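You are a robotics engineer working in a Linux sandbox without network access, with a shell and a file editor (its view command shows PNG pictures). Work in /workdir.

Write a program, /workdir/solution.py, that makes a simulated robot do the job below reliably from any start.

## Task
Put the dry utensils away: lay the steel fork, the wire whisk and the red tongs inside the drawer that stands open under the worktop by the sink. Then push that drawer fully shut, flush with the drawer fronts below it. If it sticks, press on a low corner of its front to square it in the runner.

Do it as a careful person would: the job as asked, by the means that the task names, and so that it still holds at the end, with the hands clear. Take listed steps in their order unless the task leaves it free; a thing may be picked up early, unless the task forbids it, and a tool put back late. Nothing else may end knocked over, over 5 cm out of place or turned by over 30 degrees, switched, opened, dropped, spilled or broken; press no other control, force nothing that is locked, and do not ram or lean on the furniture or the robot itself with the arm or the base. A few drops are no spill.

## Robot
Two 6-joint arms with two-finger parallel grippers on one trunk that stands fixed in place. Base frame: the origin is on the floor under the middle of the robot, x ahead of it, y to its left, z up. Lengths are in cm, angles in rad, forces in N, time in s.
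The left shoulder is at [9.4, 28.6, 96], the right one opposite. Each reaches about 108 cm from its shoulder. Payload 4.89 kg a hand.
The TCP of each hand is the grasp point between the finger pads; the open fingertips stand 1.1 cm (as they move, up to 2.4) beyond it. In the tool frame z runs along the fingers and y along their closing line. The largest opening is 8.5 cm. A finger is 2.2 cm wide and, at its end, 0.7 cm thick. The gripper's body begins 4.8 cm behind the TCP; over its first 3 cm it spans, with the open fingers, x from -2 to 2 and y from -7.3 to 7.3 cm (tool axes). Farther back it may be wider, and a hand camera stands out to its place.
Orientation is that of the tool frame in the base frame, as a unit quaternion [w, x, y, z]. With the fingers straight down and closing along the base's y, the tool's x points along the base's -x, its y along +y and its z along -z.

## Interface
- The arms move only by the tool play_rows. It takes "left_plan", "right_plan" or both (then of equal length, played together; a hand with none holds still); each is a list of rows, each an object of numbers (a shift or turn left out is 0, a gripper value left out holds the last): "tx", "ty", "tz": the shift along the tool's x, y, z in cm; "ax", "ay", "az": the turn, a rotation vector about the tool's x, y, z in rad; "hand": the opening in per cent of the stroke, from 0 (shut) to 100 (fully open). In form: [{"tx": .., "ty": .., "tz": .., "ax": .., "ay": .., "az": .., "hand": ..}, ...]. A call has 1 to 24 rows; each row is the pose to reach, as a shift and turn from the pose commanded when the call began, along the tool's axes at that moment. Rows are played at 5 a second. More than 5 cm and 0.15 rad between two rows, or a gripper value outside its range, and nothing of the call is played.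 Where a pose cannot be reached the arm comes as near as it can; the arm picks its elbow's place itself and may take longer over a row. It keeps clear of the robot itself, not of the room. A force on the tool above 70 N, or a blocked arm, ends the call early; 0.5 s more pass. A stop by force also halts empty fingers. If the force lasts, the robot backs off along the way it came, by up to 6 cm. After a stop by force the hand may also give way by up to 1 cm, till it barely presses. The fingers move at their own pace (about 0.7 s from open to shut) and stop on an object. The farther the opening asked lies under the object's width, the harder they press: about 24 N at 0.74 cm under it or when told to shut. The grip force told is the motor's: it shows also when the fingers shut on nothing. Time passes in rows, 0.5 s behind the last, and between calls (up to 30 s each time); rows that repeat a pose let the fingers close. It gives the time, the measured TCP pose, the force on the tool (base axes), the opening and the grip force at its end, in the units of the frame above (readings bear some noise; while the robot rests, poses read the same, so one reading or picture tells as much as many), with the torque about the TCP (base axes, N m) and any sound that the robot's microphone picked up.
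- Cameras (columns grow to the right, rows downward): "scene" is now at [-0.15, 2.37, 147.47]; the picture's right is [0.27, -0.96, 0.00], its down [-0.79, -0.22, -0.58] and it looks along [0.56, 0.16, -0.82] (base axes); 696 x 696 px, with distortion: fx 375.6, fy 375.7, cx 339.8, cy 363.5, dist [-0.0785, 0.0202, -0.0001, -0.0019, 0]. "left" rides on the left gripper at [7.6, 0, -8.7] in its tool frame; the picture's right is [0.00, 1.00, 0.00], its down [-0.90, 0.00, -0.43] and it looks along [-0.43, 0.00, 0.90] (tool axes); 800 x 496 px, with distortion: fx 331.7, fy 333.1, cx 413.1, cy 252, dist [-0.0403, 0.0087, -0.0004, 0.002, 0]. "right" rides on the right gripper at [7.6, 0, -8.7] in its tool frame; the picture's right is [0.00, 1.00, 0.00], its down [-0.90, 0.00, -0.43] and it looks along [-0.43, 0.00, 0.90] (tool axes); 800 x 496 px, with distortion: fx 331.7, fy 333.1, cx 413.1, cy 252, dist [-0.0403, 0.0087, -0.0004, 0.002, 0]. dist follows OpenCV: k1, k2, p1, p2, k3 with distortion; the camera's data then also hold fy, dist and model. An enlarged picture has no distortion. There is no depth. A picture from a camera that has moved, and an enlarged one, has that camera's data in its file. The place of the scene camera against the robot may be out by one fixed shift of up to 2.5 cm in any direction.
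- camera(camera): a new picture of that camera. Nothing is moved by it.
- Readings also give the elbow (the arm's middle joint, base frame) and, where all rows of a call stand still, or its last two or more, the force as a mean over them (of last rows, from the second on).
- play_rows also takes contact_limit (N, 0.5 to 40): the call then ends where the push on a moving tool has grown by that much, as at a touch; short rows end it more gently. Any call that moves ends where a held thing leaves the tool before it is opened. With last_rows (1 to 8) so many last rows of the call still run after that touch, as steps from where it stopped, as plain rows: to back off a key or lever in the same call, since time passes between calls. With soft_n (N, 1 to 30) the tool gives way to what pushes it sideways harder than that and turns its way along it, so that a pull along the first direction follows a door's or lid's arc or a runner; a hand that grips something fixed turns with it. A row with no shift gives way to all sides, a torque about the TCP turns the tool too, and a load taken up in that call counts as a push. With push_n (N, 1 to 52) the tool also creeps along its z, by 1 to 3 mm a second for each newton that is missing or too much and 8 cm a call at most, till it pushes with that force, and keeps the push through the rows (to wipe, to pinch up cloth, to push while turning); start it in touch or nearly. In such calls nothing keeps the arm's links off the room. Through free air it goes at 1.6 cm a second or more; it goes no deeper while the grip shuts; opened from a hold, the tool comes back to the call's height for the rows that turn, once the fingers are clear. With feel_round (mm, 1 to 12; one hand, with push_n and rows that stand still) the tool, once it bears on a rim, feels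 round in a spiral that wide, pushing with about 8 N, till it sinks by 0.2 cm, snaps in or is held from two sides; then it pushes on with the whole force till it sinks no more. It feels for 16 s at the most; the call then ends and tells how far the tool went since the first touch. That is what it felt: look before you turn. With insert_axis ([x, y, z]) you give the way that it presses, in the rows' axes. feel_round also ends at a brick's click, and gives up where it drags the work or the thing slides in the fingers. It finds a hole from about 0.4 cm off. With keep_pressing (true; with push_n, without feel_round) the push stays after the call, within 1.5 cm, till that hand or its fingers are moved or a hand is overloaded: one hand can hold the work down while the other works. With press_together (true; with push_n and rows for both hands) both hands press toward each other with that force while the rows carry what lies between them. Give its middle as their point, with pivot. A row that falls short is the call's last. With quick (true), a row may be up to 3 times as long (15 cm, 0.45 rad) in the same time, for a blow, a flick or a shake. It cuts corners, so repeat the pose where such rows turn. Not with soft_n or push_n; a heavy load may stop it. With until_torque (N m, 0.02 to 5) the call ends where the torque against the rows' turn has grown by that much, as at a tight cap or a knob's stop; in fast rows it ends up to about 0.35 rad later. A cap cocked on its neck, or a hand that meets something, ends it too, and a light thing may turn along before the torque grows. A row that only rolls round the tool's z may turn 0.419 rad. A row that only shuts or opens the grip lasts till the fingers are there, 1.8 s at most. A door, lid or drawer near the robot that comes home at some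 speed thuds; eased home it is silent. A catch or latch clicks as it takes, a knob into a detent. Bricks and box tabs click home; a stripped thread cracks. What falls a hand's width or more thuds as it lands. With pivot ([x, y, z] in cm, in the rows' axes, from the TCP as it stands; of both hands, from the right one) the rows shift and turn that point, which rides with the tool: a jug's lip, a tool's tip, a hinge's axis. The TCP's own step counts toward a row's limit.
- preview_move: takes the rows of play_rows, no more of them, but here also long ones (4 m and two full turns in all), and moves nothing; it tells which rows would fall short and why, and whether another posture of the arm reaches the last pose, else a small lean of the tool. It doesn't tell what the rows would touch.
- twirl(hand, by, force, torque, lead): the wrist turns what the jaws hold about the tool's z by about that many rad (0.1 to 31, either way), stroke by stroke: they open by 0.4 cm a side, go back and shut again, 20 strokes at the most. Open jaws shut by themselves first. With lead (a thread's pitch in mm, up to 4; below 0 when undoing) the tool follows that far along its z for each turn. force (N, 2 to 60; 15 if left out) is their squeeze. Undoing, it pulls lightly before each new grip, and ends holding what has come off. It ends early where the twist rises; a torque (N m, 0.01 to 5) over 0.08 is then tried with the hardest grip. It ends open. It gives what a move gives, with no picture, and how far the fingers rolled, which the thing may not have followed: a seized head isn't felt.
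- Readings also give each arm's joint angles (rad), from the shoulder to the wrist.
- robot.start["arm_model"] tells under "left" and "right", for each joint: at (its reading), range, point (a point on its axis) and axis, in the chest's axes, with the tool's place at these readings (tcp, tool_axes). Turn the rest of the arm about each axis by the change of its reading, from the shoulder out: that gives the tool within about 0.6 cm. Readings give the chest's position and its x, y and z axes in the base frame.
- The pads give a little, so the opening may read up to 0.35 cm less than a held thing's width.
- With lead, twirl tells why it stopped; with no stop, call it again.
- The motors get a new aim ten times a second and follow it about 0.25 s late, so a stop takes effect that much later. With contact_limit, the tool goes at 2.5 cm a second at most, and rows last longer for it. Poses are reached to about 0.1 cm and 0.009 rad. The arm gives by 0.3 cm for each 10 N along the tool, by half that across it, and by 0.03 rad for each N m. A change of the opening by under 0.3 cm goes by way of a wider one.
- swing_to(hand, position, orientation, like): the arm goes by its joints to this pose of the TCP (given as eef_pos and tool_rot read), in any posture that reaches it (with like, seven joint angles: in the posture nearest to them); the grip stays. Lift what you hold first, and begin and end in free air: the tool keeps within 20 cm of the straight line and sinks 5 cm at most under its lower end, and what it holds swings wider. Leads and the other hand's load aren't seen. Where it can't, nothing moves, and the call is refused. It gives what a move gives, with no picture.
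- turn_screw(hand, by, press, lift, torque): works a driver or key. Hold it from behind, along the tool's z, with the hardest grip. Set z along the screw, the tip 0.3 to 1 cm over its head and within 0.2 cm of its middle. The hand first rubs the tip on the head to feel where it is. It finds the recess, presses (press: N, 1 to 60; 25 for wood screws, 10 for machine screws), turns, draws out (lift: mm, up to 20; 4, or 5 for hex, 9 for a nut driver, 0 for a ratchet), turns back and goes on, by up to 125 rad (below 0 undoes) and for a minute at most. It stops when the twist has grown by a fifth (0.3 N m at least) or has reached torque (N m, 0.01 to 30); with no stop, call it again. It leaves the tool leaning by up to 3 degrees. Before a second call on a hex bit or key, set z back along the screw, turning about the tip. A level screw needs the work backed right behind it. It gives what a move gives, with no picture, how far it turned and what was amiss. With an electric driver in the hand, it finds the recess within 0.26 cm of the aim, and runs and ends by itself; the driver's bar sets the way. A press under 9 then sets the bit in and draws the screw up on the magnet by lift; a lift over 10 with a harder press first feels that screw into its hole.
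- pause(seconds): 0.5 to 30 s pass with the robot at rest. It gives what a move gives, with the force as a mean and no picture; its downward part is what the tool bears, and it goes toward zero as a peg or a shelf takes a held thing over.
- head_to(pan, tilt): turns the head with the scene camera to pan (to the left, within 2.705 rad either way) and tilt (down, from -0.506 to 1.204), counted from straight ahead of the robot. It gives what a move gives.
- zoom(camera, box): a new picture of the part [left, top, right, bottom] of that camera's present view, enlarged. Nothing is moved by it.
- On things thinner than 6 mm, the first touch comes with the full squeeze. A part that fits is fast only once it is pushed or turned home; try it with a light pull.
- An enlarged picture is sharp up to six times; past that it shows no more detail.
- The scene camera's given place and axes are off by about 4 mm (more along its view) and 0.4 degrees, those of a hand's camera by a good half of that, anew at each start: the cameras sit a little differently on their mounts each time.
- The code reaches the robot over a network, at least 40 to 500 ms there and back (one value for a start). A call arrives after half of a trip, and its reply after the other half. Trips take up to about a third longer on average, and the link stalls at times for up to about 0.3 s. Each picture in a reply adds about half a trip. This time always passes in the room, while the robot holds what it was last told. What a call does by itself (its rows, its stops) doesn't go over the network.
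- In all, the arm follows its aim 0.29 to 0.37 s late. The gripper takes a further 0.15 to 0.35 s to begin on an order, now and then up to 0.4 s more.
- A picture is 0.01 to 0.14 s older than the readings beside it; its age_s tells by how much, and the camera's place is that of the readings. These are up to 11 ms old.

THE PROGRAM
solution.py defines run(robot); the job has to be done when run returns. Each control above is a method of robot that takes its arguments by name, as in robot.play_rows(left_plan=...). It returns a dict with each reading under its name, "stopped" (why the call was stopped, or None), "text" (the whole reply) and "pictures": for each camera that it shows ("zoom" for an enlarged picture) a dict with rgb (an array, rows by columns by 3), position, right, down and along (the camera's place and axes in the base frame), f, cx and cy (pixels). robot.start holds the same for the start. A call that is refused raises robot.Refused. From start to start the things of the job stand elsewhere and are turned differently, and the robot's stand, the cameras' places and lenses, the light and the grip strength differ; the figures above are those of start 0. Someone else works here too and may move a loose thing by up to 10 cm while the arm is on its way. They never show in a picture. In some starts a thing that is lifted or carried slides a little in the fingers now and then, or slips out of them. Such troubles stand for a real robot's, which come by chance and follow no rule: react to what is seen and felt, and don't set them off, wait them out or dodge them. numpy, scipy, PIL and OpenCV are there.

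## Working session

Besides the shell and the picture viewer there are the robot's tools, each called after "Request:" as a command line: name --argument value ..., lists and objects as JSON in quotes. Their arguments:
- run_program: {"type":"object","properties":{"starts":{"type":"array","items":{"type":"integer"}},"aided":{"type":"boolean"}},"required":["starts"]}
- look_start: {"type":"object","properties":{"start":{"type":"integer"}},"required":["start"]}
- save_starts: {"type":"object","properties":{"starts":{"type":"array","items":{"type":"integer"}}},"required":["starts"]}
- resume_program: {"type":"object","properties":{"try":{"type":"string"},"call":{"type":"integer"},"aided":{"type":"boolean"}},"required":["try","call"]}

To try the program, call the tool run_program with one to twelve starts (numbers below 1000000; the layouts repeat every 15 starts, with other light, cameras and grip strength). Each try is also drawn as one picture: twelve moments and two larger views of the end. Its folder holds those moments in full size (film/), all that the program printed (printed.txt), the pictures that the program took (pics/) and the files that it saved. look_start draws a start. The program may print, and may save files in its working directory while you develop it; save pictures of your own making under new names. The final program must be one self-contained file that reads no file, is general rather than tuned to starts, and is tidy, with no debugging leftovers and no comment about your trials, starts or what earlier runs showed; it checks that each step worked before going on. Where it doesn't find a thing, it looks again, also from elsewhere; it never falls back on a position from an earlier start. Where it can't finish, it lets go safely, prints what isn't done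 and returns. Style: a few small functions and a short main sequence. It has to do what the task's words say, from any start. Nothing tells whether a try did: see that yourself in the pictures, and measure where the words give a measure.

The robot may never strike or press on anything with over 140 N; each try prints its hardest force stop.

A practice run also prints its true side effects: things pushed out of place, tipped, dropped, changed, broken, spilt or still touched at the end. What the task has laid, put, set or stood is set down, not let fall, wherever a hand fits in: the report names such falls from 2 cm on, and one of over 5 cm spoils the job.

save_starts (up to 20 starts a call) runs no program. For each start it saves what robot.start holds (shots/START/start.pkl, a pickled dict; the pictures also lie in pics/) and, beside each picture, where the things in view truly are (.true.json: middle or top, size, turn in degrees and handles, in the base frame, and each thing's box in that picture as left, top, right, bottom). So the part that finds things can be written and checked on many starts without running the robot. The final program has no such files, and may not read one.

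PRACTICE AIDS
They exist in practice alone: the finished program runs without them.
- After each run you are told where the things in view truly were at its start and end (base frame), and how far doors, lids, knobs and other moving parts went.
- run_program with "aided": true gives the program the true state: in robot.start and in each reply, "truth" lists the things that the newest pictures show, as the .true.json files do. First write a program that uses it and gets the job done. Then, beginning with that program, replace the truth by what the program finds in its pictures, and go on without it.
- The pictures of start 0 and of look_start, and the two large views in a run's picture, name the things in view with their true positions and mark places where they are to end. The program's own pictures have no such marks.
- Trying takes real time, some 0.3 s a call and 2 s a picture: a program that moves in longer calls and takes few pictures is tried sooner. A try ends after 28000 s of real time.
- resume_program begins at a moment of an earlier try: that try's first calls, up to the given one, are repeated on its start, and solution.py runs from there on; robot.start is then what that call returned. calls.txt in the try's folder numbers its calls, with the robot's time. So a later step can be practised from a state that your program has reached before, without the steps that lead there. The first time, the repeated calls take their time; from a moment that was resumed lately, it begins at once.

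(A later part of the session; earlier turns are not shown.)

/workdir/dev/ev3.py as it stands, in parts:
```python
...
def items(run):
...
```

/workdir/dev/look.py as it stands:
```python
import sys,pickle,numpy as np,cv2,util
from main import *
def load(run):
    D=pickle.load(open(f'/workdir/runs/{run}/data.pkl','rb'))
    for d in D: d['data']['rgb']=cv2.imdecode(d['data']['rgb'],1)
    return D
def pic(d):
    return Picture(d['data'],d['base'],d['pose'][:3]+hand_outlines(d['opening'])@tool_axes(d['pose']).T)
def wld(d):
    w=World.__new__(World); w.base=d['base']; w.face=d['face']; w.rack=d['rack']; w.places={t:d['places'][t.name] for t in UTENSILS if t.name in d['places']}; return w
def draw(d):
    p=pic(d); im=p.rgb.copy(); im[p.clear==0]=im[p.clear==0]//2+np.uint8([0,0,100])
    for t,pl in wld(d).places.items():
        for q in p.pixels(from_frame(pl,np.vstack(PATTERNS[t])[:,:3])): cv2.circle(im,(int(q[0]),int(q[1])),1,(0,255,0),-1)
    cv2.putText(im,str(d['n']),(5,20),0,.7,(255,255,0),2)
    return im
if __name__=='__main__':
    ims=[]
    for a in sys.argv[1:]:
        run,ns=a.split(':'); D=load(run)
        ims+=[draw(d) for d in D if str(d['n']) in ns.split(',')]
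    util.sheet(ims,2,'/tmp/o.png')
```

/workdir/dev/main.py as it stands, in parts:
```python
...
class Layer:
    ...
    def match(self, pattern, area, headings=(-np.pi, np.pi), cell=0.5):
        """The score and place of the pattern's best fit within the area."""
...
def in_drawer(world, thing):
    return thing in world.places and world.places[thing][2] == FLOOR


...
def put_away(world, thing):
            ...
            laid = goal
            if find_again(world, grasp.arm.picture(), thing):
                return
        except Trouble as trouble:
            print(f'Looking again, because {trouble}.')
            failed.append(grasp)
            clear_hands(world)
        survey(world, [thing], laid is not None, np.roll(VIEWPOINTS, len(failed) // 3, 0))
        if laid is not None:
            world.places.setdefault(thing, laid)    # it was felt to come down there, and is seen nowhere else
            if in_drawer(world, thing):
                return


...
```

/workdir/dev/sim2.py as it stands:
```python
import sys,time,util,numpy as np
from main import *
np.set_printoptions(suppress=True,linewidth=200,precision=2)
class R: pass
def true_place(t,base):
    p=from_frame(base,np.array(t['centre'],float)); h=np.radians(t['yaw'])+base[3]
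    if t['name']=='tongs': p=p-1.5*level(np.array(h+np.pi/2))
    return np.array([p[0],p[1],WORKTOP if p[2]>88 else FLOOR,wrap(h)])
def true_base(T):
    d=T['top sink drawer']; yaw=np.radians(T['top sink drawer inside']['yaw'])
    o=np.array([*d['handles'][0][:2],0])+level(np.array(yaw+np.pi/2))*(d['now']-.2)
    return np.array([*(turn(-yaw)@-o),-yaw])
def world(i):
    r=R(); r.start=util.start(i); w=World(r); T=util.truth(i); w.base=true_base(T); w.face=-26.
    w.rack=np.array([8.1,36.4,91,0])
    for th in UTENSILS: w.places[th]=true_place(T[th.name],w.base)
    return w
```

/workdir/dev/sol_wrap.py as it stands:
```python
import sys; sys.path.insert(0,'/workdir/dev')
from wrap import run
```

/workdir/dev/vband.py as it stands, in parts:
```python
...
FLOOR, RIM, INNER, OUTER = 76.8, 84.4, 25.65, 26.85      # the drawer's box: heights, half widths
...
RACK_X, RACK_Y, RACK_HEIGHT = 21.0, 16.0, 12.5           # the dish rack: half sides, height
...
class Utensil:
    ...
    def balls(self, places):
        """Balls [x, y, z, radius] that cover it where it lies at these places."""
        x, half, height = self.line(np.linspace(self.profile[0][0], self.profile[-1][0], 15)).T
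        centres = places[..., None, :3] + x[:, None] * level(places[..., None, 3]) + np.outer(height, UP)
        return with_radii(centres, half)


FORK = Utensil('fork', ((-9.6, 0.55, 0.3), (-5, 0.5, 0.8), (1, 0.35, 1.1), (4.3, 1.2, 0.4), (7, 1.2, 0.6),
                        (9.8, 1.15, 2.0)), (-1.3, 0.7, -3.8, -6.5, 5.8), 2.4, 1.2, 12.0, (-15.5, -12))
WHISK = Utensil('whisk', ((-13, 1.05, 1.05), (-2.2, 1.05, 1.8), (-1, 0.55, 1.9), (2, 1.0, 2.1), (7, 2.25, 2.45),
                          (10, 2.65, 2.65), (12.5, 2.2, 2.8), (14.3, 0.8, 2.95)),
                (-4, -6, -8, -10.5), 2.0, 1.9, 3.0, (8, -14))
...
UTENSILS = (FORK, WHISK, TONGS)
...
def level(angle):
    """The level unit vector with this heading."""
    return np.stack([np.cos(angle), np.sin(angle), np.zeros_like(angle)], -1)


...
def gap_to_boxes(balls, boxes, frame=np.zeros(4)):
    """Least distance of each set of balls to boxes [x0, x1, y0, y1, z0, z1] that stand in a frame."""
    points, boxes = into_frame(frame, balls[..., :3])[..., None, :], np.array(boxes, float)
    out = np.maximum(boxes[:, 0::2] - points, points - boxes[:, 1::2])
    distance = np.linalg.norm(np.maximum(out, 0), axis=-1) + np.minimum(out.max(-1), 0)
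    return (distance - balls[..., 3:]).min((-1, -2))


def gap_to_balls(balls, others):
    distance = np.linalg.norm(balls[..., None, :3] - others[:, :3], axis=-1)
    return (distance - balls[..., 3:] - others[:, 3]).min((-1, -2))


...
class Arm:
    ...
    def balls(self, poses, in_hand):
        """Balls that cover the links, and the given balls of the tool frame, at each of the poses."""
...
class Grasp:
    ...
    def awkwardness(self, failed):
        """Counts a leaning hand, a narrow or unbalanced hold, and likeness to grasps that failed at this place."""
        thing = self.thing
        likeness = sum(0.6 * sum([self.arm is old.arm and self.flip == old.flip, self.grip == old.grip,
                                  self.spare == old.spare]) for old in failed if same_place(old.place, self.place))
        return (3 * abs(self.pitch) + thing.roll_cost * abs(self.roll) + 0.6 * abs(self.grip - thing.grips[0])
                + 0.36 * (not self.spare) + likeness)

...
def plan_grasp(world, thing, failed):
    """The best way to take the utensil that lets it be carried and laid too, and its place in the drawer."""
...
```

```bash
cd /workdir/dev; export OMP_NUM_THREADS=1 OPENBLAS_NUM_THREADS=1; echo OLD; python3 ev2.py '021*' | cut -c1-110; cp R2.pkl R2_old.pkl; cp main.py main_v4.py; cp vnone.py main.py; echo NONE; python3 ev2.py '021*' | cut -c1-110
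```

```text
OLD
fork hover13 18 s [0.77 0.88 0.95] bad [0.37 0.45 0.59] parts [4, 5] errmax [0.55 0.35 1.22] mean [ 0.11  0.06
fork hover5 16 s [0.81 0.87 0.96] bad [0.41 0.49 0.52] parts [4, 5] errmax [0.97 0.32 1.22] mean [ 0.19  0.07 
fork grasp 15 s [0.8  0.84 0.92] bad [0.36 0.48 0.52] parts [3, 4, 5] errmax [0.46 0.33 1.49] mean [ 0.06  0.0
fork laid 10 s [0.75 0.79 0.91] bad [0.33 0.39 0.41] parts [5] errmax [0.6  0.35 1.12] mean [0.16 0.05 0.39]
whisk hover13 12 s [0.71 0.77 0.85] bad [0.55 0.63 0.69] parts [4, 5] errmax [0.87 0.42 2.75] mean [-0.22 -0.1
whisk hover5 12 s [0.77 0.81 0.88] bad [0.59 0.64 0.69] parts [3, 4] errmax [0.38 0.38 7.26] mean [-0.09 -0.14
whisk grasp 12 s [0.75 0.84 0.92] bad [0.65 0.73 0.77] parts [2, 3] errmax [1.16 0.54 4.01] mean [-0.42 -0.21 
whisk laid 10 s [0.72 0.79 0.85] bad [0.52 0.56 0.61] parts [4, 5] errmax [0.48 0.66 3.71] mean [-0.02 -0.32  
tongs hover13 14 s [0.72 0.76 0.97] bad [0.25 0.31 0.45] parts [2, 3] errmax [0.87 0.33 1.29] mean [-0.48  0.1
tongs hover5 13 s [0.78 0.89 1.03] bad [0.44 0.53 0.66] parts [1, 2, 3] errmax [1.09 0.44 0.75] mean [-0.57  0
tongs grasp 13 s [0.94 1.02 1.03] bad [0.56 0.71 0.77] parts [1, 2] errmax [1.13 0.34 0.54] mean [-0.57  0.14 
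tongs laid 6 s [0.78 0.79 0.92] bad [0.22 0.24 0.25] parts [3] errmax [0.76 0.34 0.74] mean [-0.44  0.14 -0.28
NONE
fork hover13 18 s [0.77 0.88 0.95] bad [0.37 0.45 0.59] parts [4, 5] errmax [0.55 0.35 1.22] mean [ 0.11  0.06
fork hover5 16 s [0.81 0.87 0.96] bad [0.41 0.49 0.52] parts [4, 5] errmax [0.97 0.32 1.22] mean [ 0.19  0.07 
fork grasp 15 s [0.8  0.84 0.92] bad [0.36 0.48 0.52] parts [3, 4, 5] errmax [0.46 0.33 1.49] mean [ 0.06  0.0
fork laid 10 s [0.75 0.79 0.91] bad [0.33 0.39 0.41] parts [5] errmax [0.6  0.35 1.12] mean [0.16 0.05 0.39]
whisk hover13 12 s [0.71 0.76 0.85] bad [0.55 0.63 0.69] parts [4, 5] errmax [0.87 0.42 2.75] mean [-0.23 -0.1
whisk hover5 12 s [0.77 0.8  0.88] bad [0.59 0.64 0.68] parts [3, 4] errmax [0.38 0.38 7.26] mean [-0.09 -0.14
whisk grasp 12 s [0.75 0.84 0.92] bad [0.65 0.73 0.77] parts [2, 3] errmax [1.16 0.54 4.01] mean [-0.42 -0.21 
whisk laid 10 s [0.72 0.79 0.85] bad [0.52 0.56 0.61] parts [4, 5] errmax [0.48 0.66 3.71] mean [-0.02 -0.32  
tongs hover13 14 s [0.72 0.77 0.96] bad [0.25 0.31 0.45] parts [2, 3] errmax [0.87 0.33 1.29] mean [-0.5   0.1
tongs hover5 13 s [0.78 0.89 1.03] bad [0.44 0.47 0.54] parts [2, 3] errmax [1.09 0.44 1.29] mean [-0.58  0.16
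tongs grasp 13 s [0.94 1.02 1.03] bad [0.56 0.65 0.72] parts [2] errmax [1.13 0.34 0.54] mean [-0.58  0.13  0.
tongs laid 6 s [0.78 0.79 0.92] bad [0.22 0.24 0.25] parts [3] errmax [0.76 0.34 0.74] mean [-0.44  0.14 -0.28
```

```bash
cd /workdir/dev; export OMP_NUM_THREADS=1; sed -n '36,112p' ../runs/021_start120/log.txt | grep -v -E "zoom|survey|clear_hands|> " | cut -c1-140; sed -n '33,39p;50,56p;77,83p' ../runs/021_start120/calls.txt; grep -h "slipped out\|left the tool" ../runs/*/printed.txt | cut -c1-60 | sort | uniq -c; grep -l "slipped out" ../runs/*/printed.txt; python3 look.py 021_start120:35,52,79,95
```

```text
28 t=54 camera left eye [-19.4  22.5 115.4]
    match fork 0.95 [-28.3  24.4  91. ] 171 true [-28.2  24.2  92.1] err 0.2 -0.1 -0deg 0.3s
31 t=57 camera left eye [-19.4  22.9 107.5]
    match fork 0.99 [-28.2  24.2  91. ] 170 true [-28.2  24.2  92.1] err 0.0 0.0 -1deg 0.3s
33 t=62   stop: row 10 (left hand): TOUCH [] [array([-27. ,  24.1,  93.3,   0. ,   0. ,   3. ])]
35 t=63 camera left eye [-19.4  22.5 102.2]
    match fork 1.00 [-28.3  24.2  91. ] 170 true [-28.2  24.2  92.1] err 0.1 0.0 -1deg 0.1s
36 < take [0.87, 8.53]
37 < lay TROUBLE the fork slipped out
    match fork 0.23 [ 2.1  7.5 91. ] 43 true [-27.6  24.1  92.1] err -32.1 11.2 -128deg 0.6s
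    match fork 0.90 [-27.4  23.7  91. ] 170 true [-27.6  24.1  92.1] err -0.3 0.4 0deg 0.7s
43 < plan_grasp left at -1.3 flip 3 pitch 0 roll 0 o2.0 goal [-14.  -12.   76.8 135. ]
45 t=86 camera left eye [-33.6  24.8 115.2]
    match fork 0.93 [-28.   24.1  91. ] 170 true [-27.6  24.1  92.1] err 0.4 0.1 0deg 0.3s
48 t=89 camera left eye [-34.2  25.1 107.2]
    match fork 0.91 [-27.8  24.1  91. ] 169 true [-27.6  24.1  92.1] err 0.2 0.0 -1deg 0.3s
50 t=94   stop: row 10 (left hand): TOUCH [] [array([-26.4,  23.8,  93.4,  -0. ,   0. ,  -0.2])]
52 t=95 camera left eye [-33.9  25.3 102.3]
    match fork 0.92 [-27.4  23.9  91. ] 169 true [-27.6  24.1  92.1] err -0.3 0.1 -1deg 0.2s
53 < take [0.86, 8.53]
54 < lay TROUBLE the fork slipped out
    match fork 0.23 [ 2.   7.5 91. ] 43 true [-26.8  23.9  92.1] err -31.3 10.7 -127deg 0.6s
    match fork 0.92 [-26.5  23.5  91. ] 169 true [-26.8  23.9  92.1] err -0.3 0.4 -0deg 0.5s
60 < plan_grasp left at -1.3 flip 0 pitch 0 roll 0 o3.2 goal [-14.  -12.   76.8 135. ]
62 t=121 camera left eye [-17.9  21.9 115.1]
    match fork 0.94 [-26.7  24.   91. ] 168 true [-26.8  23.9  92.1] err -0.1 -0.1 -1deg 0.3s
65 t=124 camera left eye [-18.1  22.3 107.5]
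    match fork 0.92 [-22.1  23.   91. ] 169 true [-21.7  22.8  92.1] err 0.5 -0.1 -0deg 0.4s
66 < plan_grasp left at -1.3 flip 3 pitch 0 roll 0 o3.2 goal [-14.  -12.   76.8 135. ]
70 t=137 camera left eye [-28.3  24.4 115.3]
    match fork 0.71 [-19.5  22.2  91. ] 169 true [-18.3  22.1  92.1] err 1.2 0.2 0deg 0.3s
70 < plan_grasp left at -1.3 flip 3 pitch 12 roll 0 o3.2 goal [-14.  -12.   76.8 135. ]
72 t=141 camera left eye [-30.2  24.2 113.4]
    match fork 1.04 [-18.3  22.   91. ] 168 true [-18.3  22.1  92.1] err 0.1 0.1 -1deg 0.3s
75 t=145 camera left eye [-27.5  23.8 105.5]
    match fork 0.96 [-18.4  22.1  91. ] 168 true [-18.3  22.1  92.1] err 0.2 0.0 -1deg 0.2s
77 t=149   stop: row 10 (left hand): TOUCH [] [array([-17.6,  22.1,  93.5,  -0. ,  -0.2,  -0.2])]
79 t=150 camera left eye [-26.6  23.9 100.7]
    match fork 0.92 [-18.2  22.1  91. ] 169 true [-18.3  22.1  92.1] err -0.1 0.0 -0deg 0.2s
80 < take [0.85, 8.53]
81 < lay TROUBLE the fork slipped out
    match fork 0.87 [-17.1  20.7  91. ] 165 true [-17.1  20.9  92.1] err -0.1 0.3 -1deg 0.6s
86 < plan_grasp left at -1.3 flip 0 pitch 12 roll 0 o3.2 goal [-14.  -12.   76.8 135. ]
88 t=168 camera left eye [-13.5  19.6 116.5]
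    match fork 0.94 [-16.8  21.   91. ] 166 true [-17.1  20.9  92.1] err -0.2 -0.1 -0deg 0.3s
91 t=172 camera left eye [-11.3  19.7 108.7]
    match fork 1.02 [-17.2  21.1  91. ] 165 true [-17.1  20.9  92.1] err 0.2 -0.1 -1deg 0.2s
93 t=176   stop: row 10 (left hand): TOUCH [] [array([-16.4,  20.9,  93.5,  -0.1,  -0.2,   2.9])]
33 61.7 s play_rows
34 62.6 s play_rows
35 62.8 s camera
36 64.7 s play_rows
37 66.3 s play_rows
38 67.8 s play_rows
39 71.2 s play_rows
50 93.8 s play_rows
51 94.7 s play_rows
52 94.9 s camera
53 96.7 s play_rows
54 98.5 s play_rows
55 100.0 s play_rows
56 104.0 s play_rows
77 148.7 s play_rows
78 149.6 s play_rows
79 149.8 s camera
80 151.7 s play_rows
81 153.3 s play_rows
82 154.9 s play_rows
83 156.1 s play_rows
      1   carry 0 stopped in row 7 (left hand): the held thing left 
      1   carry 1 stopped in row 9 (left hand): the held thing left 
      1 Leaving out a view, because the right hand was held up: stop
      4 Looking again, because the fork slipped out.
      8 Looking again, because the left hand was held up: stopped in
      3 Looking again, because the right hand was held up: stopped i
      2 Looking again, because the whisk slipped out.
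      1 TROUBLE fork carry stopped: stopped in row 7 (left hand): th
      1 TROUBLE tongs carry stopped: stopped in row 9 (left hand): t
../runs/012_start37/printed.txt
../runs/014_start37/printed.txt
../runs/019_start102/printed.txt
../runs/021_start120/printed.txt
```

View /tmp/o.png

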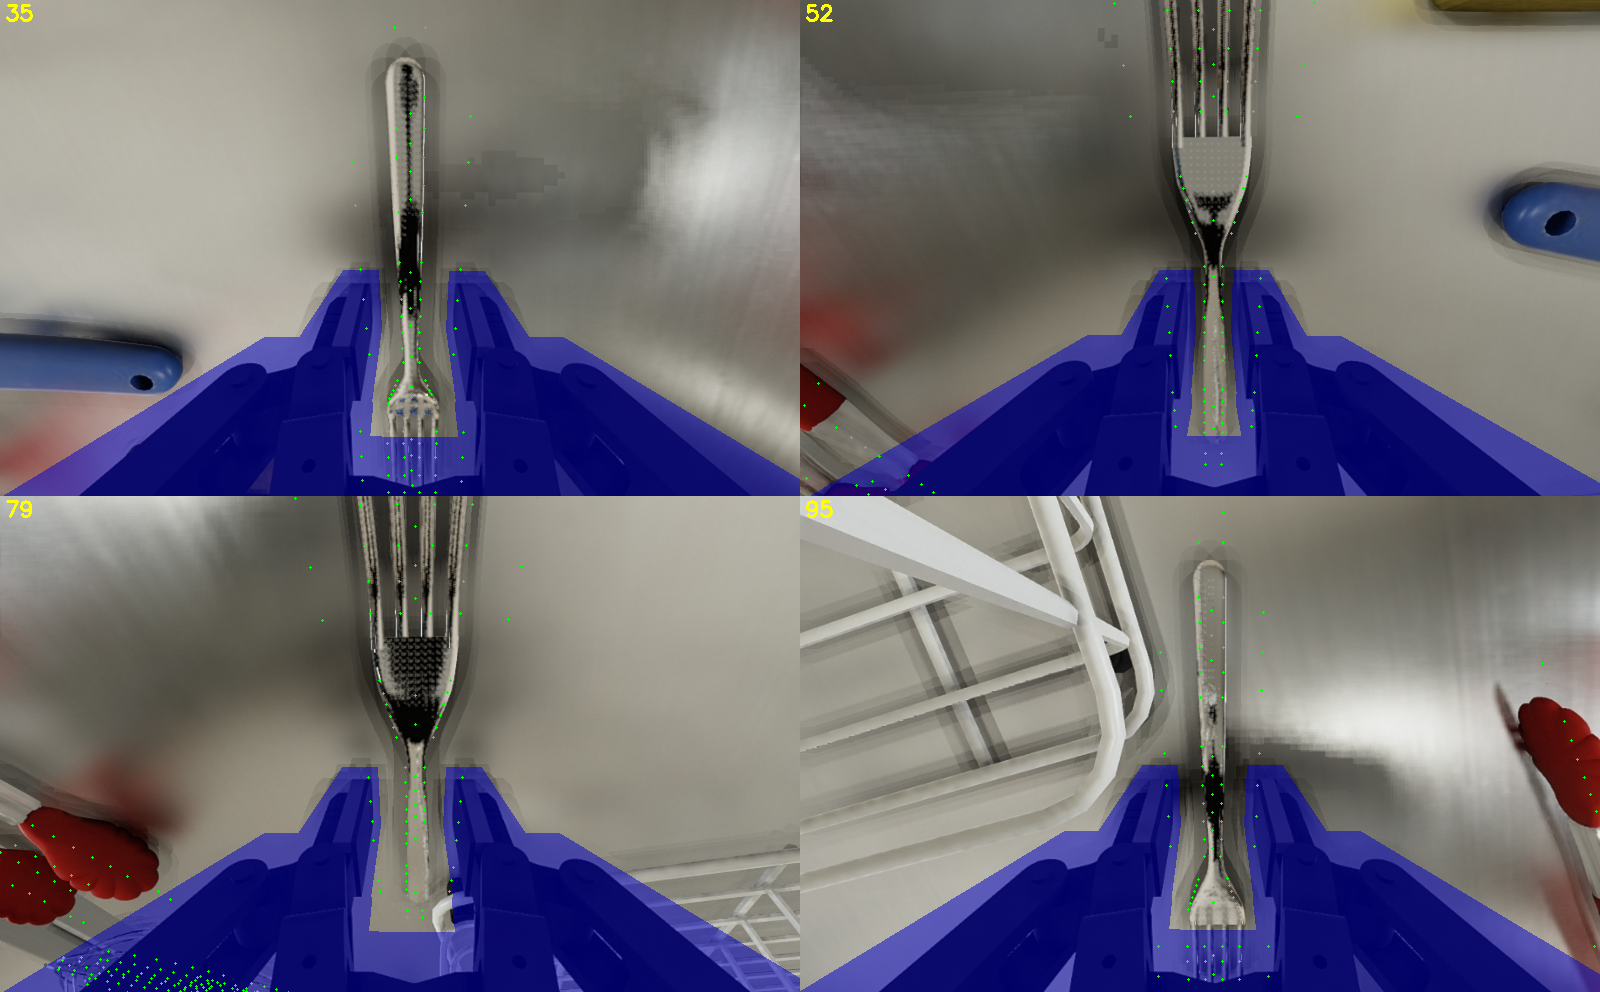

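```bash
cd /workdir/dev; export OMP_NUM_THREADS=1 OPENBLAS_NUM_THREADS=1; python3 - <<'E'
s=open('main.py').read()
def rep(a,b):
    global s
    assert s.count(a)==1,(s.count(a),a)
    s=s.replace(a,b)
rep('''        if laid is not None:
            world.places.setdefault(thing, laid)    # it was felt to come down there, and is seen nowhere else
            if in_drawer(world, thing):
                return
''','''        if laid is not None and thing not in world.places:
            print(f'The {thing.name} is not seen clearly, but it was felt to come down in the drawer.')
            world.places[thing] = laid
        if laid is not None and in_drawer(world, thing):
            return
''')
open('main.py','w').write(s)
E
cat t18.py; python3 - <<'E'
from sim2 import *
for i in range(15):
    w=world(i); print(i,(w.base*[1,1,1,57.3]).round()[[0,1,3]],*[(p[[0,1,3]]*[1,1,57.3]).round() for p in w.places.values()])
E
python3 - <<'E'
# how the mover moved things: first and later true places, per run
import glob,re,numpy as np
for f in sorted(glob.glob('/workdir/runs/0[12]*/log.txt')):
    if '/020_' in f or '/015_' in f or '/016_' in f: continue
    last={}; out=[]; taken=set(); cur=None
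    for l in open(f):
        m=re.search(r'> plan_grasp (\w+)',l)
        if m: cur=m[1]
        if re.search(r'< take \[',l): taken.add(cur)
        m=re.match(r'\s+match (\w+) .*true \[\s*(\S+)\s+(\S+)\s+(\S+?)\s*\]',l)
        if m and m[1] not in taken:
            p=np.array([float(m[k]) for k in (2,3)])
            if m[1] in last and np.linalg.norm(p-last[m[1]])>2: out.append('%s%s->%s'%(m[1][0],last[m[1]].round(),p.round()))
            last[m[1]]=p
    if out: print(f.split('/')[3],*out)
E
```

```text
# other stands than the 15 layouts: is there a plan for every step?
from sim2 import *
from multiprocessing import Pool
B=np.array([world(i).base for i in range(15)]); print((B[:,[0,1,3]]*[1,1,57.3]).round().tolist())
def one(k):
    r=np.random.default_rng(k); i=k%15; w=world(i); w.base=w.base+[*r.uniform(-4,4,2),0,r.uniform(-.08,.08)]; out=''
    for th in UTENSILS:
        try: g,goal=plan_grasp(w,th,[]); w.places[th]=goal; out+=th.name[0]
        except Trouble: out+='-'
    P=plan_pushes(w,[(x, z) for x in (-13, 13, -18, -23) for z in (80, 77, 83)])
    return '%d:%s%d'%(i,out,len(P))
with Pool(2) as p: print(' '.join(p.map(one,range(30),chunksize=1)))
0 [-29. -54.  45.] [-28.  24. 171.] [   1.    8. -142.] [-27.   3.  12.]
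1 [-59. -54.  45.] [-31.  20. 175.] [   3.   10. -177.] [-35.   8. 168.]
2 [-59. -54.  45.] [-24.  21.   3.] [ 14.   7. -22.] [-32.  15. 174.]
3 [-29. -64.  90.] [-24.  23. 160.] [13.  9. 19.] [ -28.   14. -180.]
4 [-29. -54.  45.] [-24.  27.  -8.] [  8.   8. 164.] [-21.   8. 149.]
5 [-24. -59.  90.] [-25.  23. 175.] [  6.   5. -11.] [-35.  12. 172.]
6 [-24. -69.  90.] [ -26.   20. -172.] [ 8.  5. 15.] [-36.   5. -24.]
7 [-24. -49.  90.] [-17.  19.  98.] [  8.   7. -12.] [-36.   8.  -3.]
8 [-24. -59.  90.] [-27.  23.   0.] [12. 14. -4.] [ -28.   17. -176.]
9 [-59. -54.  45.] [-33.  22. 173.] [  7.   4. -10.] [ -30.   11. -156.]
10 [-59. -54.  45.] [ -26.   21. -180.] [   3.    4. -176.] [-22.  15.   1.]
11 [-34. -49.  45.] [-31.  22. -11.] [  6.   9. -21.] [-23.   5.  32.]
12 [-29. -54.  90.] [-31.  23. 146.] [ 5. 12. 18.] [-35.   6.  -2.]
13 [-24. -59.  90.] [ -27.   26. -172.] [  9.  14. 178.] [ -24.   14. -169.]
14 [-69. -54.  45.] [-26.  21.  -7.] [10. 10. -3.] [-24.   5.  -4.]
014_start32 w[14.  7.]->[19. 12.]
017_start71 f[-31.  22.]->[-35.  16.]
018_start77 w[14.  7.]->[ 9. 10.]
018_start78 f[-24.  23.]->[-29.  20.]
018_start79 f[-24.  27.]->[-32.  27.]
018_start80 t[-35.  12.]->[-28.   9.]
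018_start84 w[7. 4.]->[10. 12.]
019_start104 w[10. 10.]->[ 2. 11.]
019_start96 w[8. 5.]->[ 4. 12.]
019_start97 w[8. 7.]->[13.  9.]
019_start99 f[-34.  21.]->[-28.  19.]
021_start126 f[-26.  20.]->[-26.  25.]
021_start128 t[-28.  16.]->[-28.  22.]
021_start129 f[-34.  22.]->[-31.  21.] f[-31.  21.]->[-27.  21.]
```

```bash
cd /workdir/dev; export OMP_NUM_THREADS=1 OPENBLAS_NUM_THREADS=1; cat > t20.py <<'E'
# a utensil shifted by up to 10 cm: is there a plan?
from sim2 import *
from multiprocessing import Pool
GOAL={FORK:[-14,-12,FLOOR,2.356],WHISK:[8,-14,FLOOR,0]}
def one(k):
    r=np.random.default_rng(k); i=k%15; w=world(i); n=(k//15)%3; th=UTENSILS[n]
    for o in UTENSILS[:n]: w.places[o]=np.array(GOAL[o])
    p0=w.places[th].copy()
    for _ in range(100):
        p=p0+[*(r.uniform(4,10)*level(np.array(r.uniform(0,6.3))))[:2],0,0]; b=th.balls(p)
        if p[1]>2.5 and b[:,1].min()>-2 and gap_to_boxes(b,[[-RACK_X,RACK_X,-RACK_Y,RACK_Y,0,13]],w.rack)>.3 and b[:,0].max()<31 and b[:,0].min()>-47 and gap_to_boxes(b,[[-41,-32,31,42,0,99]])>.3 and all(gap_to_balls(b,o.balls(q))>.3 for o,q in w.places.items() if o is not th): break
    w.places[th]=p; t=time.time()
    try: g,goal=plan_grasp(w,th,[]); bad=g.awkwardness([])
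    except Trouble: return '%d %s %s NONE %.0fs'%(i,th.name,(p[[0,1,3]]*[1,1,57.3]).round(),time.time()-t)
    if bad>4: return '%d %s %s %s %.1f p%.0f r%.0f %.0fs'%(i,th.name,(p[[0,1,3]]*[1,1,57.3]).round(),g.arm.side,g.grip,g.pitch*57.3,g.roll*57.3,time.time()-t)
with Pool(2) as p: print('\n'.join(x for x in p.map(one,range(180),chunksize=1) if x))
E
time python3 t20.py
```

```text
7 fork [-16.  27.  98.] left -1.3 p12 r-25 7s
6 fork [ -30.   29. -172.] left -1.3 p38 r-12 10s
real	5m4.958s
user	9m53.625s
sys	0m5.205s
```

```bash
cd /workdir; cp dev/sol_wrap.py solution.py
```

```text
(no output)
```

Request:
run_program --starts '[135,150,137,142,157,145,147,149,164,159,154,148]' --aided true

```text
start 135: the program ran to its end; ended at 286 s after 130 calls; force stops 0; side effects: none; picture: runs/022_start135/film.png
truly, at the start (base frame, cm): fork middle [55.6, 54.2, 92.1], turned 126.0 degrees; top sink drawer inside top [59.2, 18.4, 76.8], turned -45.0 degrees; whisk middle [64.2, 22.7, 93.7], turned 173.0 degrees; tongs middle [41.7, 39.7, 92.5], turned -33.0 degrees; top sink drawer middle [54.5, 13.7, 78.7], slid to 30.0 (shut 0.0, open 47.5); sponge middle [58.0, 69.3, 92.6]; dish brush middle [74.2, 67.2, 93.0], turned 25.0 degrees; dish rack middle [89.8, 37.5, 97.3], turned -45.0 degrees; washing-up liquid middle [69.3, 83.5, 102.2], turned -45.0 degrees
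truly, at the end (base frame, cm): fork middle [61.6, 39.7, 77.8], turned 90.0 degrees; whisk middle [74.5, 23.4, 78.1], turned 134.0 degrees; tongs middle [80.7, 27.0, 78.2], turned -45.0 degrees; top sink drawer middle [75.7, 35.0, 78.7], slid to -0.0 (shut 0.0, open 47.5); second sink drawer middle [75.7, 35.0, 64.1], slid to -0.0 (shut 0.0, open 47.5)
truly, parts that move: top sink drawer slides from 0 (shut) to 475 (open) mm: 300 at the start, 0 to 300 on the way, -0 at the end; second sink drawer slides from 0 (shut) to 475 (open) mm: 0 at the start, 0 to 0 on the way, -0 at the end; third sink drawer slides from 0 (shut) to 475 (open) mm: 0 at the start, 0 to 0 on the way, 0 at the end
Looking again, because the left hand was held up: stopped in row 4 (left hand): the held thing left the tool; the commanded pose is now the measured one.
Looking again, because the left hand was held up: stopped in row 8 (left hand): the held thing left the tool; the commanded pose is now the measured one.
The drawer is shut.

start 150: the program ran to its end; ended at 207 s after 87 calls; force stops 0; side effects: none; picture: runs/022_start150/film.png
truly, at the start (base frame, cm): fork middle [55.6, 54.2, 92.1], turned 126.0 degrees; top sink drawer inside top [59.2, 18.4, 76.8], turned -45.0 degrees; whisk middle [64.2, 22.7, 93.7], turned 173.0 degrees; tongs middle [41.7, 39.7, 92.5], turned -33.0 degrees; top sink drawer middle [54.5, 13.7, 78.7], slid to 30.0 (shut 0.0, open 47.5); sponge middle [58.0, 69.3, 92.6]; dish brush middle [74.2, 67.2, 93.0], turned 25.0 degrees; dish rack middle [89.8, 37.5, 97.3], turned -45.0 degrees; washing-up liquid middle [69.3, 83.5, 102.2], turned -45.0 degrees
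truly, at the end (base frame, cm): fork middle [61.7, 40.0, 77.8], turned 90.0 degrees; whisk middle [75.0, 23.9, 79.4], turned 135.0 degrees; tongs middle [80.8, 27.3, 78.2], turned -46.0 degrees; top sink drawer middle [75.7, 35.0, 78.7], slid to -0.0 (shut 0.0, open 47.5); second sink drawer middle [75.7, 35.0, 64.1], slid to -0.0 (shut 0.0, open 47.5)
truly, parts that move: top sink drawer slides from 0 (shut) to 475 (open) mm: 300 at the start, 0 to 300 on the way, -0 at the end; second sink drawer slides from 0 (shut) to 475 (open) mm: 0 at the start, 0 to 0 on the way, -0 at the end; third sink drawer slides from 0 (shut) to 475 (open) mm: 0 at the start, 0 to 0 on the way, 0 at the end
The drawer is shut.

start 137: the program ran to its end; ended at 216 s after 108 calls; force stops 0; side effects: none; picture: runs/022_start137/film.png
truly, at the start (base frame, cm): fork middle [77.4, 28.1, 92.1], turned -42.0 degrees; top sink drawer inside top [80.4, -2.8, 76.8], turned -45.0 degrees; whisk middle [94.5, -8.9, 93.7], turned -67.0 degrees; tongs middle [67.0, 28.6, 92.5], turned 129.0 degrees; top sink drawer middle [75.7, -7.5, 78.7], slid to 30.0 (shut 0.0, open 47.5); tap lever middle [71.1, 82.5, 98.2], turned to 0.0 degrees (shut 0.0, open 40.0); sponge middle [79.2, 48.1, 92.6]
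truly, at the end (base frame, cm): fork middle [82.0, 19.2, 77.8], turned 1.0 degrees; whisk middle [95.8, 1.1, 79.4], turned -50.0 degrees; tongs middle [100.2, 3.5, 78.2], turned 135.0 degrees; top sink drawer middle [96.9, 13.8, 78.7], slid to -0.0 (shut 0.0, open 47.5); second sink drawer middle [96.9, 13.8, 64.1], slid to -0.0 (shut 0.0, open 47.5)
truly, parts that move: top sink drawer slides from 0 (shut) to 475 (open) mm: 300 at the start, -0 to 300 on the way, -0 at the end; tap lever turns from 0 (shut) to 40 (open) degrees: 0 at the start, 0 to 0 on the way, 0 at the end; tap spout turns from 0 (shut) to 60 (open) degrees: 0 at the start, 0 to 0 on the way, 0 at the end; second sink drawer slides from 0 (shut) to 475 (open) mm: 0 at the start, 0 to 0 on the way, -0 at the end; third sink drawer slides from 0 (shut) to 475 (open) mm: 0 at the start, 0 to 0 on the way, 0 at the end
Looking again, because the fork is not seen where it lay.
The drawer is shut.

start 142: the program ran to its end; ended at 227 s after 107 calls; force stops 0; side effects: none; picture: runs/022_start142/film.png
truly, at the start (base frame, cm): fork middle [67.2, -6.4, 92.1], turned 8.0 degrees; top sink drawer inside top [49.9, -23.9, 76.8], turned -90.0 degrees; whisk middle [55.5, -32.1, 93.7], turned -102.0 degrees; tongs middle [58.5, 12.2, 92.7], turned -93.0 degrees; top sink drawer middle [43.2, -23.9, 78.7], slid to 30.0 (shut 0.0, open 47.5); dish rack middle [85.0, -32.0, 97.3], turned -90.0 degrees; sponge middle [85.0, 13.0, 92.6]
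truly, at the end (base frame, cm): fork middle [66.7, -10.1, 77.8], turned 44.0 degrees; whisk middle [64.5, -31.6, 79.4], turned -91.0 degrees; tongs middle [67.9, -29.0, 78.2], turned 90.0 degrees; top sink drawer middle [73.2, -23.9, 78.7], slid to -0.0 (shut 0.0, open 47.5)
truly, parts that move: top sink drawer slides from 0 (shut) to 475 (open) mm: 300 at the start, -0 to 300 on the way, -0 at the end; second sink drawer slides from 0 (shut) to 475 (open) mm: 0 at the start, 0 to 0 on the way, -0 at the end; right sink cupboard door turns from 0 (shut) to 94 (open) degrees: 0 at the start, 0 to 0 on the way, 0 at the end; third sink drawer slides from 0 (shut) to 475 (open) mm: 0 at the start, 0 to 0 on the way, 0 at the end
Looking again, because the fork is not seen where it lay.
The drawer is shut.

start 157: the program ran to its end; ended at 185 s after 90 calls; force stops 0; side effects: none; picture: runs/022_start157/film.png
truly, at the start (base frame, cm): fork middle [67.2, -6.4, 92.1], turned 8.0 degrees; top sink drawer inside top [49.9, -23.9, 76.8], turned -90.0 degrees; whisk middle [55.5, -32.1, 93.7], turned -102.0 degrees; tongs middle [58.5, 12.2, 92.7], turned -93.0 degrees; top sink drawer middle [43.2, -23.9, 78.7], slid to 30.0 (shut 0.0, open 47.5); dish rack middle [85.0, -32.0, 97.3], turned -90.0 degrees
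truly, at the end (base frame, cm): fork middle [66.8, -10.1, 77.8], turned 45.0 degrees; whisk middle [65.2, -32.0, 79.4], turned -91.0 degrees; tongs middle [68.7, -28.6, 78.2], turned 90.0 degrees; top sink drawer middle [73.2, -23.9, 78.7], slid to -0.0 (shut 0.0, open 47.5)
truly, parts that move: top sink drawer slides from 0 (shut) to 475 (open) mm: 300 at the start, 0 to 300 on the way, -0 at the end; second sink drawer slides from 0 (shut) to 475 (open) mm: 0 at the start, 0 to 0 on the way, -0 at the end; right sink cupboard door turns from 0 (shut) to 94 (open) degrees: 0 at the start, 0 to 0 on the way, 0 at the end; third sink drawer slides from 0 (shut) to 475 (open) mm: 0 at the start, 0 to 0 on the way, 0 at the end
The drawer is shut.

start 145: the program ran to its end; ended at 189 s after 91 calls; force stops 0; side effects: none; picture: runs/022_start145/film.png
truly, at the start (base frame, cm): fork middle [76.4, 29.8, 92.1], turned 135.0 degrees; top sink drawer inside top [80.4, -2.8, 76.8], turned -45.0 degrees; whisk middle [84.4, -3.5, 93.7], turned 139.0 degrees; tongs middle [75.9, 23.0, 92.5], turned -44.0 degrees; top sink drawer middle [75.7, -7.5, 78.7], slid to 30.0 (shut 0.0, open 47.5); tap lever middle [71.1, 82.5, 98.2], turned to 0.0 degrees (shut 0.0, open 40.0); sponge middle [79.2, 48.1, 92.6]
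truly, at the end (base frame, cm): fork middle [82.5, 19.2, 77.8], turned 90.0 degrees; whisk middle [95.4, 2.0, 79.4], turned 136.0 degrees; tongs middle [100.8, 6.7, 78.2], turned -45.0 degrees; top sink drawer middle [97.0, 13.7, 78.7], slid to -0.0 (shut 0.0, open 47.5); second sink drawer middle [97.0, 13.7, 64.1], slid to -0.0 (shut 0.0, open 47.5)
truly, parts that move: top sink drawer slides from 0 (shut) to 475 (open) mm: 300 at the start, -0 to 300 on the way, -0 at the end; tap lever turns from 0 (shut) to 40 (open) degrees: 0 at the start, 0 to 0 on the way, 0 at the end; second sink drawer slides from 0 (shut) to 475 (open) mm: 0 at the start, 0 to 0 on the way, -0 at the end; third sink drawer slides from 0 (shut) to 475 (open) mm: 0 at the start, 0 to 0 on the way, 0 at the end
The drawer is shut.

start 147: the program ran to its end; ended at 210 s after 102 calls; force stops 0; side effects: none; picture: runs/022_start147/film.png
truly, at the start (base frame, cm): fork middle [76.5, 2.4, 92.1], turned 56.0 degrees; top sink drawer inside top [54.9, -28.9, 76.8], turned -90.0 degrees; whisk middle [65.2, -33.8, 93.7], turned -72.0 degrees; tongs middle [60.8, 5.8, 92.5], turned -92.0 degrees; top sink drawer middle [48.3, -28.9, 78.7], slid to 30.0 (shut 0.0, open 47.5)
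truly, at the end (base frame, cm): fork middle [72.0, -15.1, 77.8], turned 45.0 degrees; whisk middle [69.9, -37.6, 79.4], turned -91.0 degrees; tongs middle [73.3, -33.8, 78.2], turned 89.0 degrees; top sink drawer middle [78.3, -28.9, 78.7], slid to -0.0 (shut 0.0, open 47.5); second sink drawer middle [78.3, -28.9, 64.1], slid to -0.0 (shut 0.0, open 47.5)
truly, parts that move: top sink drawer slides from 0 (shut) to 475 (open) mm: 300 at the start, -0 to 300 on the way, -0 at the end; second sink drawer slides from 0 (shut) to 475 (open) mm: 0 at the start, 0 to 0 on the way, -0 at the end; third sink drawer slides from 0 (shut) to 475 (open) mm: 0 at the start, 0 to 0 on the way, 0 at the end
Looking again, because the fork is not seen where it lay.
The drawer is shut.

start 149: the program ran to its end; ended at 221 s after 108 calls; force stops 0; side effects: none; picture: runs/022_start149/film.png
truly, at the start (base frame, cm): fork middle [82.8, 22.2, 92.1], turned -52.0 degrees; top sink drawer inside top [87.5, -9.8, 76.8], turned -45.0 degrees; whisk middle [100.5, -10.6, 93.7], turned -47.0 degrees; tongs middle [73.7, 10.6, 92.5], turned -49.0 degrees; top sink drawer middle [82.8, -14.5, 78.7], slid to 30.0 (shut 0.0, open 47.5)
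truly, at the end (base frame, cm): fork middle [89.8, 11.8, 77.8], turned -90.0 degrees; tongs middle [104.6, -1.4, 78.2], turned 135.0 degrees; top sink drawer middle [104.0, 6.7, 78.7], slid to -0.0 (shut 0.0, open 47.5); second sink drawer middle [104.0, 6.7, 64.1], slid to -0.0 (shut 0.0, open 47.5)
truly, parts that move: top sink drawer slides from 0 (shut) to 475 (open) mm: 300 at the start, -0 to 300 on the way, -0 at the end; second sink drawer slides from 0 (shut) to 475 (open) mm: 0 at the start, 0 to 0 on the way, -0 at the end; third sink drawer slides from 0 (shut) to 475 (open) mm: 0 at the start, 0 to 0 on the way, 0 at the end
The drawer is shut.

start 164: the program ran to its end; ended at 232 s after 117 calls; force stops 0; side effects: none; picture: runs/022_start164/film.png
truly, at the start (base frame, cm): fork middle [82.8, 22.1, 92.1], turned -52.0 degrees; top sink drawer inside top [87.5, -9.9, 76.8], turned -45.0 degrees; whisk middle [100.5, -10.7, 93.7], turned -48.0 degrees; tongs middle [73.8, 10.5, 92.5], turned -49.0 degrees; top sink drawer middle [82.8, -14.6, 78.7], slid to 30.0 (shut 0.0, open 47.5)
truly, at the end (base frame, cm): fork middle [89.2, 11.9, 77.8], turned -90.0 degrees; whisk middle [103.9, -5.0, 79.2], turned -48.0 degrees; tongs middle [104.1, -1.1, 78.2], turned 136.0 degrees; top sink drawer middle [104.0, 6.6, 78.7], slid to -0.0 (shut 0.0, open 47.5); second sink drawer middle [104.0, 6.6, 64.1], slid to -0.0 (shut 0.0, open 47.5)
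truly, parts that move: top sink drawer slides from 0 (shut) to 475 (open) mm: 300 at the start, -0 to 300 on the way, -0 at the end; second sink drawer slides from 0 (shut) to 475 (open) mm: 0 at the start, 0 to 0 on the way, -0 at the end; third sink drawer slides from 0 (shut) to 475 (open) mm: 0 at the start, 0 to 0 on the way, 0 at the end
Looking again, because the whisk is not seen where it lay.
Looking again, because the whisk has moved between the fingers.
The drawer is shut.

start 159: the program ran to its end; ended at 219 s after 100 calls; force stops 0; side effects: none; picture: runs/022_start159/film.png
truly, at the start (base frame, cm): fork middle [71.1, 35.1, 92.1], turned 128.0 degrees; top sink drawer inside top [80.4, -2.8, 76.8], turned -45.0 degrees; whisk middle [87.1, -5.8, 93.7], turned -55.0 degrees; tongs middle [65.8, 23.9, 92.5], turned 159.0 degrees; top sink drawer middle [75.7, -7.5, 78.7], slid to 30.0 (shut 0.0, open 47.5); sponge middle [79.2, 48.1, 92.6]
truly, at the end (base frame, cm): whisk middle [96.3, 1.7, 79.4], turned -47.0 degrees; tongs middle [97.5, 5.9, 78.2], turned 134.0 degrees; top sink drawer middle [96.9, 13.8, 78.7], slid to -0.0 (shut 0.0, open 47.5); second sink drawer middle [96.9, 13.8, 64.1], slid to -0.0 (shut 0.0, open 47.5)
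truly, parts that move: top sink drawer slides from 0 (shut) to 475 (open) mm: 300 at the start, -0 to 300 on the way, -0 at the end; second sink drawer slides from 0 (shut) to 475 (open) mm: 0 at the start, 0 to 0 on the way, -0 at the end; third sink drawer slides from 0 (shut) to 475 (open) mm: 0 at the start, 0 to 0 on the way, 0 at the end
Looking again, because the whisk is not seen where it lay.
The drawer is shut.

start 154: the program ran to its end; ended at 232 s after 106 calls; force stops 0; side effects: none; picture: runs/022_start154/film.png
truly, at the start (base frame, cm): fork middle [60.2, 53.7, 92.1], turned -53.0 degrees; top sink drawer inside top [59.2, 18.4, 76.8], turned -45.0 degrees; whisk middle [69.2, 17.3, 93.7], turned 119.0 degrees; tongs middle [47.6, 37.8, 92.5], turned 104.0 degrees; top sink drawer middle [54.5, 13.7, 78.7], slid to 30.0 (shut 0.0, open 47.5); sponge middle [58.0, 69.3, 92.6]; washing-up liquid middle [69.3, 83.4, 102.2], turned -45.0 degrees; dish brush middle [74.2, 67.2, 93.0], turned 25.0 degrees
truly, at the end (base frame, cm): fork middle [61.0, 40.1, 77.8], turned 1.0 degrees; whisk middle [74.9, 23.2, 79.4], turned 136.0 degrees; tongs middle [79.1, 25.5, 78.2], turned 135.0 degrees; top sink drawer middle [75.7, 34.9, 78.7], slid to -0.0 (shut 0.0, open 47.5); second sink drawer middle [75.7, 34.9, 64.1], slid to -0.0 (shut 0.0, open 47.5)
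truly, parts that move: top sink drawer slides from 0 (shut) to 475 (open) mm: 300 at the start, -0 to 300 on the way, -0 at the end; second sink drawer slides from 0 (shut) to 475 (open) mm: 0 at the start, 0 to 0 on the way, -0 at the end; third sink drawer slides from 0 (shut) to 475 (open) mm: 0 at the start, 0 to 0 on the way, 0 at the end
Looking again, because the left hand was held up: stopped in row 7 (left hand): the held thing left the tool; the commanded pose is now the measured one.
The drawer is shut.

start 148: the program ran to its end; ended at 365 s after 182 calls; force stops 0; side effects: none; picture: runs/022_start148/film.png
truly, at the start (base frame, cm): fork middle [85.0, 3.1, 92.1], turned 98.0 degrees; top sink drawer inside top [59.9, -23.9, 76.8], turned -90.0 degrees; whisk middle [72.2, -33.1, 93.7], turned 88.0 degrees; tongs middle [71.4, -0.5, 92.5], turned 101.0 degrees; top sink drawer middle [53.2, -23.9, 78.7], slid to 30.0 (shut 0.0, open 47.5)
truly, at the end (base frame, cm): fork middle [76.0, -10.3, 77.8], turned 46.0 degrees; whisk middle [74.1, -31.3, 78.9], turned 87.0 degrees; tongs middle [79.0, -29.4, 78.2], turned 91.0 degrees; top sink drawer middle [83.2, -23.9, 78.7], slid to -0.0 (shut 0.0, open 47.5); second sink drawer middle [83.2, -23.9, 64.1], slid to -0.0 (shut 0.0, open 47.5)
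truly, parts that move: top sink drawer slides from 0 (shut) to 475 (open) mm: 300 at the start, -0 to 300 on the way, -0 at the end; second sink drawer slides from 0 (shut) to 475 (open) mm: 0 at the start, 0 to 0 on the way, -0 at the end
Looking again, because the left hand was held up: stopped in row 3 (left hand): the held thing left the tool; the commanded pose is now the measured one.
Looking again, because the left hand was held up: it fell short.
Looking again, because the right hand was held up: it fell short.
Looking again, because the whisk slipped out.
The drawer is shut.
```

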